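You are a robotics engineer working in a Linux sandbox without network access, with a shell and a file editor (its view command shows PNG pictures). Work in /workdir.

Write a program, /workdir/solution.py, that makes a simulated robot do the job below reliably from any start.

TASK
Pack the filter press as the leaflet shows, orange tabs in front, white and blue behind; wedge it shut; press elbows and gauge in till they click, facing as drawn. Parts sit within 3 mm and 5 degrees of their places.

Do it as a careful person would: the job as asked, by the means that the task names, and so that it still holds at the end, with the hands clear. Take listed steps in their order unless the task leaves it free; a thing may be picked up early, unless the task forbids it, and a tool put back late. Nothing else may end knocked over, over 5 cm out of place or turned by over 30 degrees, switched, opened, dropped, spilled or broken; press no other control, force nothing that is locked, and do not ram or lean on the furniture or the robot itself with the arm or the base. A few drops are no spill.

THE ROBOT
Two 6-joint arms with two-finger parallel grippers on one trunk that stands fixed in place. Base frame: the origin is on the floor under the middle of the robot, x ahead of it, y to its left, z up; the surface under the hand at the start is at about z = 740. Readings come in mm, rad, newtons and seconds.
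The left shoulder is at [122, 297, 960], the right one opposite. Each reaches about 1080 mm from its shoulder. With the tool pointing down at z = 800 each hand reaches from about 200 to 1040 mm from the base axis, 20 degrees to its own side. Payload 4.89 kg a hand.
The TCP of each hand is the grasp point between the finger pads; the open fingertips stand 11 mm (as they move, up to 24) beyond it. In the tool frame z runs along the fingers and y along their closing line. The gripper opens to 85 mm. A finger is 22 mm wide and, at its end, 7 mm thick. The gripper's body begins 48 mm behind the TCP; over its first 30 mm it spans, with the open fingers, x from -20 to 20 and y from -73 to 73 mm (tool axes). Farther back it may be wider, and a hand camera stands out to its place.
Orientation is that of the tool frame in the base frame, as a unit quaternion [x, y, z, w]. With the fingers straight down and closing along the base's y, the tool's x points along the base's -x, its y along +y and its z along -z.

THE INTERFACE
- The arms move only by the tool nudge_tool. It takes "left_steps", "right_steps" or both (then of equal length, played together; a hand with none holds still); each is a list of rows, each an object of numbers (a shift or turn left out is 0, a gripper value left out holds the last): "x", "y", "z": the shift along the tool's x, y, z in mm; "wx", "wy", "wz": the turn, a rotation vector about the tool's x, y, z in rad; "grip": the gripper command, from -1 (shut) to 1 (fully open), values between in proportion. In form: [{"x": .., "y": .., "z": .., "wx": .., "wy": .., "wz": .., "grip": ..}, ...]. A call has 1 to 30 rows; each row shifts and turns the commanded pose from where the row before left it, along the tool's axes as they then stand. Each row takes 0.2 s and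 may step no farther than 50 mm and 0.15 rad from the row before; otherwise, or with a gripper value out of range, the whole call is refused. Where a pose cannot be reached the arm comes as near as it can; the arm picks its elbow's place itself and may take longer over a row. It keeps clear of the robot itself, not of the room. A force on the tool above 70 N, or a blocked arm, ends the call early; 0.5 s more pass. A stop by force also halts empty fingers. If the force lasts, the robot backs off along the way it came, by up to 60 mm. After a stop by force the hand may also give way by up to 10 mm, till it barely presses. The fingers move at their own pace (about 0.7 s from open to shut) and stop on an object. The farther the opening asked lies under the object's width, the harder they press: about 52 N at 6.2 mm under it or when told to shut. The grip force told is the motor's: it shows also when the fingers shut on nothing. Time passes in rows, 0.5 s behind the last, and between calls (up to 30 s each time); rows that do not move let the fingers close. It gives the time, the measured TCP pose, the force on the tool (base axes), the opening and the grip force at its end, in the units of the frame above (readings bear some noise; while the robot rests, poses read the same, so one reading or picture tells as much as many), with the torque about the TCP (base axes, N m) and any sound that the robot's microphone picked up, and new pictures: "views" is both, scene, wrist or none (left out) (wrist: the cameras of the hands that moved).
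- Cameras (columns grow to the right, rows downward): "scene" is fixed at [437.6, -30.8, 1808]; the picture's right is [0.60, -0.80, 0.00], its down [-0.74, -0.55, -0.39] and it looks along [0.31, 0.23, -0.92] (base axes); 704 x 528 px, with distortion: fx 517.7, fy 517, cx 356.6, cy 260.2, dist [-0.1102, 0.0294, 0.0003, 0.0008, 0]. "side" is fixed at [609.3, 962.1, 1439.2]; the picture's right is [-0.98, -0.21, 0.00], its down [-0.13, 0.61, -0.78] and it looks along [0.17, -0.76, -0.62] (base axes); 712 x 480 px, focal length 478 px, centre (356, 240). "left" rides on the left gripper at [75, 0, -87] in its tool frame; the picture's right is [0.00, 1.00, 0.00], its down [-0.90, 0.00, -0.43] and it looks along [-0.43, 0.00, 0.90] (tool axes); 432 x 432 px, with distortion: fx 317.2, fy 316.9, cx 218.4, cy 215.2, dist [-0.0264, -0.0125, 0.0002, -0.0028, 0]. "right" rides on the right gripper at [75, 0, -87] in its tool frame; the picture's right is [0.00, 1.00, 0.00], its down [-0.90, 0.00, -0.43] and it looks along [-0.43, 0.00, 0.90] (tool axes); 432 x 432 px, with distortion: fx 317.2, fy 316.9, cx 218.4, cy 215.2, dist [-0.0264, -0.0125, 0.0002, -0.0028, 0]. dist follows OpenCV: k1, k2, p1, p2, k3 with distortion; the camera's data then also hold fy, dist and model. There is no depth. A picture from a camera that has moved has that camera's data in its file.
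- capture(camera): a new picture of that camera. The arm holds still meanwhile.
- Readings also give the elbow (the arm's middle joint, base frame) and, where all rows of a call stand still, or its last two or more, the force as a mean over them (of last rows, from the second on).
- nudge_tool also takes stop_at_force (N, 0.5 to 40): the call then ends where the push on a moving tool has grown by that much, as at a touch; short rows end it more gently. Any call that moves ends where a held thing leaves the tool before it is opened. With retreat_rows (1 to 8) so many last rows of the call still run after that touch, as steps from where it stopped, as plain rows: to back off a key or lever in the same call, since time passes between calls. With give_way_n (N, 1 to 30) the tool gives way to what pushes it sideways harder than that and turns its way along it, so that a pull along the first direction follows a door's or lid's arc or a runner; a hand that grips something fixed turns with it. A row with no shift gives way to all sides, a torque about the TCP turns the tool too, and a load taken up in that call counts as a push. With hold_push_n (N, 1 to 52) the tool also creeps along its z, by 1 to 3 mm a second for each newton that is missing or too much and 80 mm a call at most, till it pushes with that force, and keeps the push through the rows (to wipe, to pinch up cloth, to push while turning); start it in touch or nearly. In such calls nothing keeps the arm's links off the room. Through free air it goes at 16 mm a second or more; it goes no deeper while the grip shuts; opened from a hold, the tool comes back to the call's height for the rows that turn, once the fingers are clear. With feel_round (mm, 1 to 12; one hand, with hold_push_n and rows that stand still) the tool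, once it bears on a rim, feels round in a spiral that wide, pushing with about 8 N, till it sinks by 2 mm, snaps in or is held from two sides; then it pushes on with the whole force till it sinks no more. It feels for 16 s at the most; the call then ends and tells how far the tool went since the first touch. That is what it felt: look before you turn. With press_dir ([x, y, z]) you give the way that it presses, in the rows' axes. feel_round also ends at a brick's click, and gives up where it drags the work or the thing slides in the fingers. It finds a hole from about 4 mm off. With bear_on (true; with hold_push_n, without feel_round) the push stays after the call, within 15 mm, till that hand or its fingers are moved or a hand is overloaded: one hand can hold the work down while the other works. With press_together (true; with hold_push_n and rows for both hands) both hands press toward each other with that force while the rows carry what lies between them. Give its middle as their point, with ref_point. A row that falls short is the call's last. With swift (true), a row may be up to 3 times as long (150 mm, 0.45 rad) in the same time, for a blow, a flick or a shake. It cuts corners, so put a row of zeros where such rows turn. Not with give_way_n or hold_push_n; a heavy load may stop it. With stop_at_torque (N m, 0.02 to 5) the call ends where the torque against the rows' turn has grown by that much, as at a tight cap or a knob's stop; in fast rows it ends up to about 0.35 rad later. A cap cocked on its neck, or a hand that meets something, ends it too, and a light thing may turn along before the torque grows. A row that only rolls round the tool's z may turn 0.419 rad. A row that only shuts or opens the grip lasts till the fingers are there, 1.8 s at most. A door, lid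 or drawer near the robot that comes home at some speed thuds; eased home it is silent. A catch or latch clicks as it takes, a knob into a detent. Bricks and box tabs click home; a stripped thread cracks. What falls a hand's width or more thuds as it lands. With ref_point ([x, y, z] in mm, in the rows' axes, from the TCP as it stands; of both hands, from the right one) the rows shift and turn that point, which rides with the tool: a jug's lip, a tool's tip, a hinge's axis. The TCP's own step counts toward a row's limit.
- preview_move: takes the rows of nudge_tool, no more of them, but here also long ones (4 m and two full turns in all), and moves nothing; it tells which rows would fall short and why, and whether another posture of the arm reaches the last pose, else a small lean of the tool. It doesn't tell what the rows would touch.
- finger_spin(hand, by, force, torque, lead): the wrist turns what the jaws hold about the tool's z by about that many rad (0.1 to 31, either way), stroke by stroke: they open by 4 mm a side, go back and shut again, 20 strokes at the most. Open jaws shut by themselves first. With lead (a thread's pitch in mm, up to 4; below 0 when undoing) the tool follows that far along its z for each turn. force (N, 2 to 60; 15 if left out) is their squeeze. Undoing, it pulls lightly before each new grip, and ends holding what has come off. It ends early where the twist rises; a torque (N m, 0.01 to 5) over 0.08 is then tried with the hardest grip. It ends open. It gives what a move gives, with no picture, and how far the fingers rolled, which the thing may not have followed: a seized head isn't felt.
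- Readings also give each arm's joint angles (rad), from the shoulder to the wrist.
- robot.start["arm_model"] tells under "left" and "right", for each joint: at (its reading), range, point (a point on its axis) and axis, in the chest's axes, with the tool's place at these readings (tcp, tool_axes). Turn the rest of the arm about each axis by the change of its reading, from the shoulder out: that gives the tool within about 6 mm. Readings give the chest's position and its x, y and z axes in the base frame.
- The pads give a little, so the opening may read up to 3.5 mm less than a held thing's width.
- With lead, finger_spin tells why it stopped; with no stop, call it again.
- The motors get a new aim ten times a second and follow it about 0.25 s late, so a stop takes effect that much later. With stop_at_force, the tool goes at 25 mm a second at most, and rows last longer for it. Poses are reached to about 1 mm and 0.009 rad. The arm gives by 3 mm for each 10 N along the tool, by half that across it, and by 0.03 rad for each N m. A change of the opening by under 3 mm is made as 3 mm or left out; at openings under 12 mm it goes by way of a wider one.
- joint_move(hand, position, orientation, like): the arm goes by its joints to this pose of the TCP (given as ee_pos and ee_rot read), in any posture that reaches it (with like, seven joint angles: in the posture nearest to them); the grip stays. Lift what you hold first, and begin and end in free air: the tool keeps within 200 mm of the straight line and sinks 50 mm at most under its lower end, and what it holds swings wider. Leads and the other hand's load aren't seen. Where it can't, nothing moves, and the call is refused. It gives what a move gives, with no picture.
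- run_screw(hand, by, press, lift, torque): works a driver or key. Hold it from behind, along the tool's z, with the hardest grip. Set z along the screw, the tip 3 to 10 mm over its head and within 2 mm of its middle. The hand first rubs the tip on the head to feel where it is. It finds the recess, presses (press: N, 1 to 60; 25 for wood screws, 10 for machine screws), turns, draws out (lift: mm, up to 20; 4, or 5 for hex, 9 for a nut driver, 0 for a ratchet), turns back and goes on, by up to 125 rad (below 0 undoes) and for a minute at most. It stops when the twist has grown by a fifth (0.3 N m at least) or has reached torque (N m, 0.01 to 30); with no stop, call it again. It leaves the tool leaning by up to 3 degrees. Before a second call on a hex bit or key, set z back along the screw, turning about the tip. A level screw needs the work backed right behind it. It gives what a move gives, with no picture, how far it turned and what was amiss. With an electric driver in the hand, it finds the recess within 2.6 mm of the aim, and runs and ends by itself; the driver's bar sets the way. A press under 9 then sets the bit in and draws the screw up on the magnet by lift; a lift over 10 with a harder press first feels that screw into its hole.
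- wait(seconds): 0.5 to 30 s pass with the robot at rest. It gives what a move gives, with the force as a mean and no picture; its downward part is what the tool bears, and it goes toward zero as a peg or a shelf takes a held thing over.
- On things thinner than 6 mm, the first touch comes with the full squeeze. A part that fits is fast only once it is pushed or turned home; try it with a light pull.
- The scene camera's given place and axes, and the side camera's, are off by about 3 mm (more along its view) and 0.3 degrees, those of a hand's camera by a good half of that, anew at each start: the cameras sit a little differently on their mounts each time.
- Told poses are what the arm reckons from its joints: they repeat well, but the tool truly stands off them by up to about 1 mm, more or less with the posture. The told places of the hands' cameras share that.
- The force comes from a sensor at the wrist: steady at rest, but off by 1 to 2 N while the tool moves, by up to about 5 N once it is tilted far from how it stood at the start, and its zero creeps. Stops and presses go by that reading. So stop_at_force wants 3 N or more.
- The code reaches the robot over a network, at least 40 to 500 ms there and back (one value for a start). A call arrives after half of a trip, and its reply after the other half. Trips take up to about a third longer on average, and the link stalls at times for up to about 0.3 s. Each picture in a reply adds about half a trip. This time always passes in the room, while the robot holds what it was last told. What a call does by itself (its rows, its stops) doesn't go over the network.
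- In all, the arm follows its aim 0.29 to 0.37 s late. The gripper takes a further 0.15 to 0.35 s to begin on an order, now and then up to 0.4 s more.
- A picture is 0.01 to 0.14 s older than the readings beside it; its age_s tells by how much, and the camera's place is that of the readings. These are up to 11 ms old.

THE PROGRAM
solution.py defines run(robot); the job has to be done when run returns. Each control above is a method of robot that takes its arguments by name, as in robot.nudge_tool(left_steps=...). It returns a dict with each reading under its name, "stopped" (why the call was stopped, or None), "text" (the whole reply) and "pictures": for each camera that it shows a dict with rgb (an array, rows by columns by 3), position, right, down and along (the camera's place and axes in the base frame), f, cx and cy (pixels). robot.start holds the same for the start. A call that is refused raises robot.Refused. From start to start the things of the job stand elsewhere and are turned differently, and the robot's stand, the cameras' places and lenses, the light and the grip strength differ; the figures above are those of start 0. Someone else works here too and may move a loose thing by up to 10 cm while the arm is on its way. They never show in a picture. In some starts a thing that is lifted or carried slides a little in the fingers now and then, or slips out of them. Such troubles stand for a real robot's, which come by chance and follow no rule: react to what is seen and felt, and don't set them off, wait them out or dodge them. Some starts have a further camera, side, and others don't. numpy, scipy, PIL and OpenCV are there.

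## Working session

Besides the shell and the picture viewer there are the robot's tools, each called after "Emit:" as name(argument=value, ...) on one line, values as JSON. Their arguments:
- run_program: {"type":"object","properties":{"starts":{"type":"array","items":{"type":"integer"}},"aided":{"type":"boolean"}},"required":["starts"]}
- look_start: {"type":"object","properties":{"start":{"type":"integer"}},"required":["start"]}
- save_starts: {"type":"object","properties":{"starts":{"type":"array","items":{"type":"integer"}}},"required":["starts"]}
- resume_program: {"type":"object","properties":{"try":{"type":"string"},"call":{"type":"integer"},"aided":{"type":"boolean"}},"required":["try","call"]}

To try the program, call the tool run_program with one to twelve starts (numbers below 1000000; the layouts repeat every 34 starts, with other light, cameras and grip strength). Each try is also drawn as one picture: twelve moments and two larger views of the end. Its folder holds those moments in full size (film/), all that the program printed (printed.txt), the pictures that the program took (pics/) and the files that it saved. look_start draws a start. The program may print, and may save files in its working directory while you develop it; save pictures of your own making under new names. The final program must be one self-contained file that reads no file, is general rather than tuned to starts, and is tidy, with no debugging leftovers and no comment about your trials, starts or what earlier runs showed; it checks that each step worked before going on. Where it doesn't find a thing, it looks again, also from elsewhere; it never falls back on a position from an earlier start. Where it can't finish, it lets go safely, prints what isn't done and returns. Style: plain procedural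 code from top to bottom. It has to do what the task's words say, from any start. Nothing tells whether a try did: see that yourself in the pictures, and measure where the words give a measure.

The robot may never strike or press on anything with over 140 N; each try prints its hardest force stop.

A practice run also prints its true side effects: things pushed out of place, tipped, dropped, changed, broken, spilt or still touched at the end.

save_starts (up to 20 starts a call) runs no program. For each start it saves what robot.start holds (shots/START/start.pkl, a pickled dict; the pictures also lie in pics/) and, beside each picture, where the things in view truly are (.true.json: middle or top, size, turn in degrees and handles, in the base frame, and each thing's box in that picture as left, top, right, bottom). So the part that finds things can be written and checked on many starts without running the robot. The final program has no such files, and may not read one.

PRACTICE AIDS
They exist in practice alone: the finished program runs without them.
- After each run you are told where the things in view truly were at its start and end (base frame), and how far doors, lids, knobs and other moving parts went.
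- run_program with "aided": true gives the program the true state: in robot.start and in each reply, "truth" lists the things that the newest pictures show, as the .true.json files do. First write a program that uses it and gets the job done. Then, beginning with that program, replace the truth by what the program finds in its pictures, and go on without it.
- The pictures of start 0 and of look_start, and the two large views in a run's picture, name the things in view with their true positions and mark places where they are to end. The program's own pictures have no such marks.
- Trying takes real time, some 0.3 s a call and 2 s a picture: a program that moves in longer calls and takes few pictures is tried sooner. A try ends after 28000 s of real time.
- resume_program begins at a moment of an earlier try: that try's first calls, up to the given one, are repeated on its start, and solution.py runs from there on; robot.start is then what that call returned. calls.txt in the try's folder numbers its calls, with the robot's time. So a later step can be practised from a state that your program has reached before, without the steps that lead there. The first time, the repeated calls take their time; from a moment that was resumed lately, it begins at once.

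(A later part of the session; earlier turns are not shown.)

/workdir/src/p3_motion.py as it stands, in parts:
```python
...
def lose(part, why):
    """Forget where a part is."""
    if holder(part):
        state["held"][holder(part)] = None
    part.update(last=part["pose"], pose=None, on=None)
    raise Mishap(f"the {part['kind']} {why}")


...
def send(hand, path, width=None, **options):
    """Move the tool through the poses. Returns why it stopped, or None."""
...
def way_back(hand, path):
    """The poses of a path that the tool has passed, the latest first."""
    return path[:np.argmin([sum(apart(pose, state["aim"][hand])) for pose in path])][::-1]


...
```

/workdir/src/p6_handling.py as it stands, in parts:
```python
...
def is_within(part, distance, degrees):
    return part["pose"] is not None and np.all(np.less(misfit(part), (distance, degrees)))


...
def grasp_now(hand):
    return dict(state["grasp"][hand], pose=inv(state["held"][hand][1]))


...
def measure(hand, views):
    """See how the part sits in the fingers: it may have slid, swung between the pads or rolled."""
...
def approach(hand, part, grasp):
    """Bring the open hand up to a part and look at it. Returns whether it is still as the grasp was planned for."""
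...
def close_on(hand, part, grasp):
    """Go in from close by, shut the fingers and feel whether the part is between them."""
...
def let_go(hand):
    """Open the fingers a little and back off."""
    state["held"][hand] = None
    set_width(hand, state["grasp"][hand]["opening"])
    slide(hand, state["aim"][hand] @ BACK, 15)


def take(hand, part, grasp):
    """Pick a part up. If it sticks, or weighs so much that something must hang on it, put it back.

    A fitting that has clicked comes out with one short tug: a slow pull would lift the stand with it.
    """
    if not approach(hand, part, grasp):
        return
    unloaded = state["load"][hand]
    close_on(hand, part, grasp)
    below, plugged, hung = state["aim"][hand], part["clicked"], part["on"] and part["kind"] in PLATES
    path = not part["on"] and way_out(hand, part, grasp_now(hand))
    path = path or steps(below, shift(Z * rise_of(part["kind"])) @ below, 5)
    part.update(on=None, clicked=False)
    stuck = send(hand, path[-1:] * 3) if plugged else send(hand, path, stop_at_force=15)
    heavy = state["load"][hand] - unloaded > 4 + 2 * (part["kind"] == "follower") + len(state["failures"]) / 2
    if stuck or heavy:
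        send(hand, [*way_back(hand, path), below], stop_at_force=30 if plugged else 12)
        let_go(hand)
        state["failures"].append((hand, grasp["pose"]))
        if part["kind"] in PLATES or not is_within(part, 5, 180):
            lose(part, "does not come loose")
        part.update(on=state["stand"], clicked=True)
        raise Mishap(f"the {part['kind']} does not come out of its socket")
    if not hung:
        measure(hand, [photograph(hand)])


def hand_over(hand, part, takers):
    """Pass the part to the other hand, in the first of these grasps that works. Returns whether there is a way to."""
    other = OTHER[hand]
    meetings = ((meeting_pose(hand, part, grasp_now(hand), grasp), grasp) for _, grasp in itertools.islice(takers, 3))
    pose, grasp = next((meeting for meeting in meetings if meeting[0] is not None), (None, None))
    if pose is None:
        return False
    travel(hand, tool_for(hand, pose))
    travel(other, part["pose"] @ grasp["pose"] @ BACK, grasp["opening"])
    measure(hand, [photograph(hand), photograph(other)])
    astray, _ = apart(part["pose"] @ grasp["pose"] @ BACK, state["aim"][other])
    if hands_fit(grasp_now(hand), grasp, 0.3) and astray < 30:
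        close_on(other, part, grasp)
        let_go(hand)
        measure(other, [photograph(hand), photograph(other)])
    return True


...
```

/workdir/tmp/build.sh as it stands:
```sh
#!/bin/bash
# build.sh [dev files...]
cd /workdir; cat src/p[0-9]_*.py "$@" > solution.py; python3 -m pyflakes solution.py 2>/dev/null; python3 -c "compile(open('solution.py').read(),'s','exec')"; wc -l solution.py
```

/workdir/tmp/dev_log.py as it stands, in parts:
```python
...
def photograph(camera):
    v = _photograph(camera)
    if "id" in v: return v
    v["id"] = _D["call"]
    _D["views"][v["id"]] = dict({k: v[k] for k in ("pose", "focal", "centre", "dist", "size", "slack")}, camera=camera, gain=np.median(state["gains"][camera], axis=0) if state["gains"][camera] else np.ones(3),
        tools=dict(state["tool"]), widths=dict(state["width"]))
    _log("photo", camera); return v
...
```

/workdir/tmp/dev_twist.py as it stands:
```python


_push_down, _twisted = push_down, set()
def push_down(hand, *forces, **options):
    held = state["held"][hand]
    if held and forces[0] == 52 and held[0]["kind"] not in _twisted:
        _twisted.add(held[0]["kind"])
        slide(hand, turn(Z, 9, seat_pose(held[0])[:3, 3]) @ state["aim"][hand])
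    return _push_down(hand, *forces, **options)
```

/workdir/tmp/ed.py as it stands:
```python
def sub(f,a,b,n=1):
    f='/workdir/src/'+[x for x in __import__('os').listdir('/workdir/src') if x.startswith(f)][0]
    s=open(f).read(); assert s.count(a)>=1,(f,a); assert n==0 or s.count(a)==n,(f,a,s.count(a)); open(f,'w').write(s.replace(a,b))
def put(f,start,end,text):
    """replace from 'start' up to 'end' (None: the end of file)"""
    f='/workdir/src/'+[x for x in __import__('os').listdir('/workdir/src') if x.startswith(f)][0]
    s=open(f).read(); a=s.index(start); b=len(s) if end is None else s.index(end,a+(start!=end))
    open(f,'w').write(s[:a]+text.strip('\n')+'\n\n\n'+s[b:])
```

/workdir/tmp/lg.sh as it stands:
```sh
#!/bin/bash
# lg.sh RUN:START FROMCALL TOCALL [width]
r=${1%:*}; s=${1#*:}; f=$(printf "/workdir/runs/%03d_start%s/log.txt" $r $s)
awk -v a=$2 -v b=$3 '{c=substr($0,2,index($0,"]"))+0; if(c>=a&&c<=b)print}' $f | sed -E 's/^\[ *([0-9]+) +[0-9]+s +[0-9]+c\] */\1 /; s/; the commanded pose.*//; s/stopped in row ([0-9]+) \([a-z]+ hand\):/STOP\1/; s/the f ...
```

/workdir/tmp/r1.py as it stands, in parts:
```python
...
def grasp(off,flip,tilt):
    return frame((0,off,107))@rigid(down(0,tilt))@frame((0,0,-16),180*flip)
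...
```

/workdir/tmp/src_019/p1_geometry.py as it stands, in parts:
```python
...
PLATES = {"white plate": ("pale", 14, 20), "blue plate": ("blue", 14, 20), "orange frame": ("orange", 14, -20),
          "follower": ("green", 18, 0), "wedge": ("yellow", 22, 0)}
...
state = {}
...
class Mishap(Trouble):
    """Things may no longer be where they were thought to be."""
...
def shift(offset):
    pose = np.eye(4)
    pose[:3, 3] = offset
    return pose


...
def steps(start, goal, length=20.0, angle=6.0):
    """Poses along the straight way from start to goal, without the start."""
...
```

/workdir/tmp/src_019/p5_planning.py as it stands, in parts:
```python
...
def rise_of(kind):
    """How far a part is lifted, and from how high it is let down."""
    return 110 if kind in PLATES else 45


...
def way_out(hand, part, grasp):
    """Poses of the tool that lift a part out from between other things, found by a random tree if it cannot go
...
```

```bash
cd /workdir; grep -h -A3 -E "close_on .* (elbow|gauge)" runs/021_start*/log.txt >/dev/null; for s in 126 102 105 108 114; do echo == $s; grep -E "> (left|right) 3  " runs/021_start$s/log.txt | grep -E "heard|F \[[^]]*, -(1|2|3)[0-9]\.[0-9]\]" | cut -c1-150; done; tmp/lg.sh 21:108 335 400 150 | grep -v "track \(white\|blue\|orange\|foll\|wedge\) *\(plate\|frame\|\)\b *\[" | head -70
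```

```text
== 126
[271   726s   40c]    > right 3  [624.0, 106.3, 891.8] F [0.0, -0.6, -0.7] w 16.8 heard: pop
[330   866s   50c]    > left 3  [675.4, 104.8, 891.8] F [-0.3, 0.4, -0.1] w 16.8 heard: pop
[391  1016s   57c]    > left 3  [649.0, 64.7, 943.0] F [-0.5, 0.2, -0.9] w 16.0 heard: pop
== 102
[265   731s   40c]    > left 3  [664.6, -9.3, 890.9] F [0.6, -0.5, -0.2] w 16.8 heard: pop
[328   884s   49c]    > left 3  [613.1, -3.8, 890.7] F [0.4, -0.1, -0.8] w 16.8 heard: pop
[386  1024s   57c]    > left 3  [642.4, 33.1, 943.8] F [0.7, -0.8, -1.1] w 16.0 heard: pop
== 105
[272   780s   42c]    > right 3  [463.4, 116.3, 891.7] F [0.3, 0.8, 0.4] w 16.3 heard: pop
[342   966s   53c]    > right 3  [514.7, 116.7, 891.3] F [0.4, 0.2, -0.1] w 16.6 heard: pop
[406  1145s   64c]    > left 3  [487.5, 75.7, 942.9] F [-0.6, 0.0, 0.0] w 16.0 heard: pop
== 108
[268   646s   36c]    > left 3  [450.0, 47.7, 893.1] F [-1.1, 0.2, -0.9] w 16.8 heard: pop
[335   803s   47c]    > left 3  [461.1, 98.1, 890.3] F [5.4, -2.2, -30.5] w 16.8
[425  1047s   74c]    > right 3  [453.3, 96.9, 886.4] F [5.4, -3.8, -28.3] w 17.2
[513  1275s  106c]    > left 3  [451.9, 101.3, 889.8] F [4.8, -2.2, -31.3] w 16.8
[602  1505s  139c]    > left 3  [434.8, 102.9, 890.3] F [-1.9, -0.4, -0.1] w 16.8 heard: pop
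[668  1648s  151c]    > left 3  [477.1, 70.0, 944.8] F [-2.3, 0.5, -3.5] w 16.0 heard: pop
== 114
[271   678s   41c]    > left 3  [649.9, 118.8, 892.1] F [0.5, 0.5, -1.0] w 16.8 heard: pop
[329   810s   50c]    > left 3  [700.8, 125.9, 892.0] F [-0.5, 0.4, -1.5] w 16.8 heard: pop
[387   944s   59c]    > left 3  [679.6, 82.4, 943.0] F [0.1, -0.1, -1.8] w 16.0 heard: pop
335 > left 3  [461.1, 98.1, 890.3] F [5.4, -2.2, -30.5] w 16.8
336 > left 9 {saf: 30} [454.2, 100.5, 848.8] F [-16.6, 8.1, -18.0] w 16.8
337 > left 1  [453.7, 100.1, 849.3] F [-1.7, 1.0, -1.0] w 30.4
338 > left 13 {saf: 15} [461.0, 97.6, 912.3] F [-1.1, 1.1, -0.9] w 30.4
338 !! the blue elbow does not come loose
338 find_part blue elbow
338 locate blue elbow [443.2, 101.8, 790.0] 110
339 > left 14  [498.6, 60.9, 1013.5] F [-2.7, 1.9, -2.3] w 85.2
341 > left 8  [333.7, 67.1, 992.3] F [-1.1, -0.2, -0.3] w 85.2
342 #197 seek blue elbow [v340,v342] 0.27 moved [-25.0, -43.8, 22.3] [99.6, 23.0, 70.3]
342 #198 rummage blue elbow [v340,v342] 0.83 moved [-3.1, 0.3, 0.3] [-0.5, 10.9, 0.4]
343 > left 6  [416.3, 97.6, 930.2] F [-2.0, -0.7, 0.7] w 85.2
345 > left 19  [371.1, 96.1, 906.6] F [-1.4, -0.4, 0.8] w 85.2
347 > left 23  [375.7, 49.6, 894.8] F [-0.9, -0.8, 1.7] w 85.2
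348 #199 seek blue elbow [v344,v346,v348] 0.29 moved [10.4, 12.9, -73.9] [79.9, 56.4, 64.9]
348 #200 rummage blue elbow [v344,v346,v348] 0.71 moved [5.0, -0.3, -1.1] [1.2, -13.0, -0.2]
348 = True
348 take_stock
349 > right 21  [581.6, 41.9, 1019.2] F [-1.3, -0.6, 1.8] w 85.2
350 #206 track follower [v350] 0.9 moved [-0.1, -0.6, -0.0] [-0.1, -0.4, -0.4]
351 > right 22  [641.2, 236.7, 960.1] F [-0.5, -0.6, 1.5] w 85.2
353 > right 15  [557.0, -262.7, 981.5] F [-0.9, -0.3, 1.4] w 85.2
355 > right 16  [454.2, 301.6, 901.4] F [-0.5, -0.7, 1.7] w 85.2
356 check blue elbow
358 > right 29  [497.5, -257.5, 1070.6] F [-1.6, -0.3, 1.4] w 85.2
359 > right 14  [278.2, -680.4, 1110.2] F [-1.2, -0.9, 1.4] w 85.2
360 > left 9  [458.2, 77.9, 930.4] F [-2.2, 1.5, -0.4] w 85.2
361 #214 track stand [v357] 0.73 moved [-0.1, 0.9, 0.1] [0.0, -0.0, 0.1]
361 aligned v361 [0.1, 0.5, -0.7]
361 #216 track blue elbow [v357,v100361] 0.83 moved [-0.5, 0.2, 0.4] [-0.1, 0.0, 0.5]
362 > right 29  [354.3, -69.1, 962.9] F [-0.4, -0.5, 1.9] w 85.2
363 > right 8  [385.2, 51.3, 901.9] F [0.0, -0.6, 1.8] w 85.2
364 #217 track stand [v357] 0.73 moved [-0.1, 0.1, 0.1] [0.0, -0.0, 0.0]
364 aligned v361 [0.1, 0.6, -0.6]
364 aligned v364 [0.4, 0.1, 0.8]
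364 #219 track blue elbow [v357,v200361,v100364] 0.82 moved [-0.7, 0.1, 0.1] [-0.0, -0.1, 0.3]
364 = True
364 misfit blue elbow [0.6, -1.6, 0.7] [1.3, -1.0, 9.0] False
364 adjust blue elbow
365 > left 20  [277.1, 680.3, 1109.5] F [-1.6, 0.5, -0.8] w 85.2
366 > right 27  [454.1, 100.0, 912.4] F [-1.4, -0.6, 0.7] w 29.6
367 #220 track stand [v367] 0.86 moved [-0.2, -1.5, -0.1] [-0.0, -0.0, 0.2]
367 #221 track blue elbow [v367] 0.88 moved [-0.4, 0.1, -0.0] [-0.3, -0.0, -0.3]
368 > right 7  [453.4, 99.3, 881.3] F [-1.1, -0.6, 1.6] w 0.0
369 > right 13 {saf: 6} [454.1, 99.8, 861.7] F [-1.0, -0.4, 3.0] w 0.0 STOP13 force
370 > right 12 {hold_push_n: 52} [454.1, 99.9, 861.2] F [-9.4, -10.1, 50.7] w 0.0
371 > right 12 {hold_push_n: 2} [454.1, 99.9, 862.1] F [-0.7, -0.6, 1.8] w 0.0
372 > right 2  [451.9, 99.4, 881.9] F [-0.8, -0.2, 1.5] w 0.0
372 check blue elbow
374 > right 19  [451.7, 148.7, 922.0] F [-2.0, -1.0, 1.0] w 85.2
375 aligned v375 [-0.6, -0.9, 0.4]
375 #222 track blue elbow [v373,v100375] 0.85 moved [0.0, -1.3, -0.4] [0.1, 0.0, 8.3]
376 > right 23  [278.1, -680.2, 1110.5] F [-1.0, -0.7, 1.3] w 85.2
377 > left 18  [464.1, 134.9, 924.5] F [-0.9, 0.9, -0.9] w 85.2
378 aligned v375 [-0.6, -0.9, 0.4]
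378 aligned v378 [-0.7, -0.2, -0.2]
378 #223 track blue elbow [v373,v200375,v100378] 0.83 moved [0.0, -1.3, 0.1] [0.1, -0.0, 8.7]
378 = True
378 misfit blue elbow [0.0, -1.3, 0.1] [0.1, -0.0, 8.7] False
378 adjust blue elbow
379 > left 18  [281.8, 681.9, 1109.3] F [-1.4, 0.6, -1.5] w 85.2
380 > right 22  [452.2, 100.4, 911.6] F [-0.9, -1.0, 1.5] w 29.9
381 #224 track stand [v381] 0.86 moved [0.1, -0.0, -0.1] [0.0, -0.0, 0.0]
381 #225 track blue elbow [v381] 0.88 moved [0.0, -0.3, -0.0] [-0.0, -0.1, 0.5]
382 > right 7  [452.5, 100.4, 881.3] F [-0.6, -0.5, 1.5] w 0.0
383 > right 13 {saf: 6} [453.0, 100.4, 861.8] F [-1.5, -0.8, 2.5] w 0.0 STOP12 force
384 > right 12 {hold_push_n: 52} [452.9, 100.5, 861.4] F [-10.3, -10.4, 51.1] w 0.0
385 > right 12 {hold_push_n: 2} [453.0, 100.4, 862.1] F [-1.4, -0.5, 2.2] w 0.0
386 > right 2  [453.4, 99.6, 880.8] F [-0.8, -0.6, 1.4] w 0.0
386 check blue elbow
```

```bash
cd /workdir; python3 - <<'E'
exec(open('/workdir/tmp/ed.py').read())
put('p6','def take(','def hand_over(','''
def take(hand, part, grasp):
    """Pick a part up. If it sticks, or weighs so much that something must hang on it, put it back.

    A fitting comes out of its socket with one short tug: a slow pull would lift the stand with it.
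    """
    if not approach(hand, part, grasp):
        return
    before, unloaded, plate = part["pose"], state["load"][hand], part["kind"] in PLATES
    hung, plugged = plate and part["on"], not plate and is_within(part, 6, 180)
    close_on(hand, part, grasp)
    below = state["aim"][hand]
    path = not (hung or plugged) and way_out(hand, part, grasp_now(hand))
    path = path or steps(below, shift(Z * rise_of(part["kind"])) @ below, 5)
    part.update(on=None, clicked=False)
    stuck = send(hand, path[-1:] * 3) if plugged else send(hand, path, stop_at_force=15)
    heavy = state["load"][hand] - unloaded > 4 + 2 * (part["kind"] == "follower") + len(state["failures"]) / 2
    if stuck or heavy:
        send(hand, [*way_back(hand, path), below], stop_at_force=40 if plugged else 12)
        let_go(hand)
        state["failures"].append((hand, grasp["pose"]))
        if not plugged:
            lose(part, "does not come loose")
        part.update(pose=before, on=state["stand"], clicked=True)
        raise Mishap(f"the {part['kind']} does not come out of its socket")
    if not hung:
        measure(hand, [photograph(hand)])
''')
E
tmp/build.sh tmp/dev_log.py tmp/dev_twist.py
```

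```text
2296 solution.py
```

Emit:
run_program(starts=[108,120])

```text
start 108: the program ran to its end; ended at 1283 s after 523 calls; force stops 0; side effects: none; picture: runs/022_start108/film.png
truly, at the start (base frame, mm): filter press stand middle [589.0, 42.0, 793.0], turned -13.0 degrees; white filter plate middle [561.0, -302.0, 812.0], turned -88.0 degrees; orange cake frame middle [698.0, 188.0, 812.0], turned -80.0 degrees; blue wash plate middle [563.0, -340.0, 812.0], turned -88.0 degrees; orange cake frame middle [692.0, 226.0, 812.0], turned -80.0 degrees; white filter plate middle [560.0, -264.0, 812.0], turned 92.0 degrees; orange cake frame middle [685.0, 263.0, 812.0], turned 100.0 degrees; blue wash plate middle [558.0, -226.0, 812.0], turned -88.0 degrees; orange cake frame middle [679.0, 300.0, 812.0], turned -80.0 degrees; white filter plate middle [555.0, -150.0, 812.0], turned -88.0 degrees; orange cake frame middle [673.0, 338.0, 812.0], turned -80.0 degrees; blue wash plate middle [557.0, -188.0, 812.0], turned -88.0 degrees; press follower middle [666.0, 375.0, 812.0], turned -80.0 degrees; closing wedge middle [564.0, -378.0, 812.0], turned -88.0 degrees; red feed elbow middle [539.0, 211.0, 747.0], turned 161.0 degrees; blue filtrate elbow middle [429.0, 305.0, 747.0], turned -154.0 degrees
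truly, at the end (base frame, mm): filter press stand middle [578.0, 45.0, 793.0], turned -13.0 degrees; white filter plate middle [557.0, 50.0, 812.0], turned -13.0 degrees; orange cake frame middle [516.0, 59.0, 812.0], turned -13.0 degrees; blue wash plate middle [639.0, 32.0, 812.0], turned -13.0 degrees; orange cake frame middle [544.0, 53.0, 812.0], turned -13.0 degrees; white filter plate middle [612.0, 37.0, 812.0], turned -13.0 degrees; orange cake frame middle [626.0, 35.0, 812.0], turned -13.0 degrees; blue wash plate middle [530.0, 56.0, 812.0], turned -13.0 degrees; orange cake frame middle [571.0, 47.0, 812.0], turned -13.0 degrees; white filter plate middle [502.0, 62.0, 812.0], turned -13.0 degrees; orange cake frame middle [598.0, 41.0, 812.0], turned -13.0 degrees; blue wash plate middle [585.0, 44.0, 812.0], turned -13.0 degrees; press follower middle [655.0, 28.0, 812.0], turned -13.0 degrees; closing wedge middle [675.0, 24.0, 812.0], turned -13.0 degrees; red feed elbow middle [428.0, 52.0, 820.0], turned -12.0 degrees; blue filtrate elbow middle [440.0, 103.0, 820.0], turned -13.0 degrees
Trying again: the blue elbow does not come out of its socket.
Trying again: the blue elbow does not come out of its socket.
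Trying again: the left hand missed the gauge.
Trying again: the gauge is not where it was.
The press is packed, wedged and fitted.
w0.1/0.1 o0.5/0.2 b0.6/0.1 o0.6/0.2 w0.6/0.0 o0.5/0.2 b0.8/0.3 o0.3/0.1 w1.3/0.7 o0.8/0.5 b0.9/0.6 f0.7/0.4 w0.4/0.2 r0.3/0.5* b0.7/0.7*** g0.3/0.2*

start 120: the program ran to its end; ended at 1209 s after 456 calls; force stops 0; side effects: none; picture: runs/022_start120/film.png
truly, at the start (base frame, mm): filter press stand middle [716.0, 93.0, 793.0], turned -161.0 degrees; white filter plate middle [722.0, -231.0, 812.0], turned -81.0 degrees; orange cake frame middle [784.0, 249.0, 812.0], turned -89.0 degrees; blue wash plate middle [727.0, -268.0, 812.0], turned -81.0 degrees; orange cake frame middle [784.0, 287.0, 812.0], turned -89.0 degrees; white filter plate middle [716.0, -193.0, 812.0], turned 99.0 degrees; orange cake frame middle [783.0, 325.0, 812.0], turned 91.0 degrees; blue wash plate middle [711.0, -156.0, 812.0], turned -81.0 degrees; orange cake frame middle [782.0, 363.0, 812.0], turned -89.0 degrees; white filter plate middle [699.0, -80.0, 812.0], turned -81.0 degrees; orange cake frame middle [781.0, 401.0, 812.0], turned -89.0 degrees; blue wash plate middle [705.0, -118.0, 812.0], turned -81.0 degrees; press follower middle [780.0, 439.0, 812.0], turned -89.0 degrees; closing wedge middle [733.0, -306.0, 812.0], turned -81.0 degrees; red feed elbow middle [897.0, 475.0, 747.0], turned 11.0 degrees; blue filtrate elbow middle [607.0, 502.0, 747.0], turned -135.0 degrees
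truly, at the end (base frame, mm): filter press stand middle [719.0, 94.0, 793.0], turned -161.0 degrees; white filter plate middle [685.0, 83.0, 812.0], turned -161.0 degrees; orange cake frame middle [672.0, 78.0, 812.0], turned -161.0 degrees; blue wash plate middle [764.0, 111.0, 812.0], turned -161.0 degrees; orange cake frame middle [725.0, 97.0, 812.0], turned -161.0 degrees; white filter plate middle [739.0, 101.0, 812.0], turned -161.0 degrees; orange cake frame middle [699.0, 88.0, 812.0], turned -161.0 degrees; blue wash plate middle [659.0, 73.0, 812.0], turned -161.0 degrees; orange cake frame middle [752.0, 106.0, 812.0], turned -161.0 degrees; white filter plate middle [792.0, 121.0, 812.0], turned -161.0 degrees; orange cake frame middle [778.0, 115.0, 812.0], turned -161.0 degrees; blue wash plate middle [712.0, 92.0, 812.0], turned -161.0 degrees; press follower middle [644.0, 68.0, 812.0], turned -161.0 degrees; closing wedge middle [625.0, 62.0, 812.0], turned -161.0 degrees; red feed elbow middle [849.0, 168.0, 820.0], turned -159.0 degrees; blue filtrate elbow middle [867.0, 118.0, 820.0], turned -161.0 degrees
Trying again: the red elbow does not come out of its socket.
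The press is packed, wedged and fitted.
w1.2/0.3 o0.7/0.7 b1.0/0.5 o0.3/0.3 w0.5/0.2 o0.5/0.4 b0.7/0.1 o0.9/0.9 w0.4/0.5 o0.7/0.4 b0.3/0.2 f0.4/0.1 w0.8/0.1 r0.7/1.0** b0.4/0.4* g0.5/0.3*
```

```bash
cd /workdir; tmp/build.sh tmp/dev_log.py; rm -rf tmp/src_022; cp -r src tmp/src_022
```

```text
2287 solution.py
```

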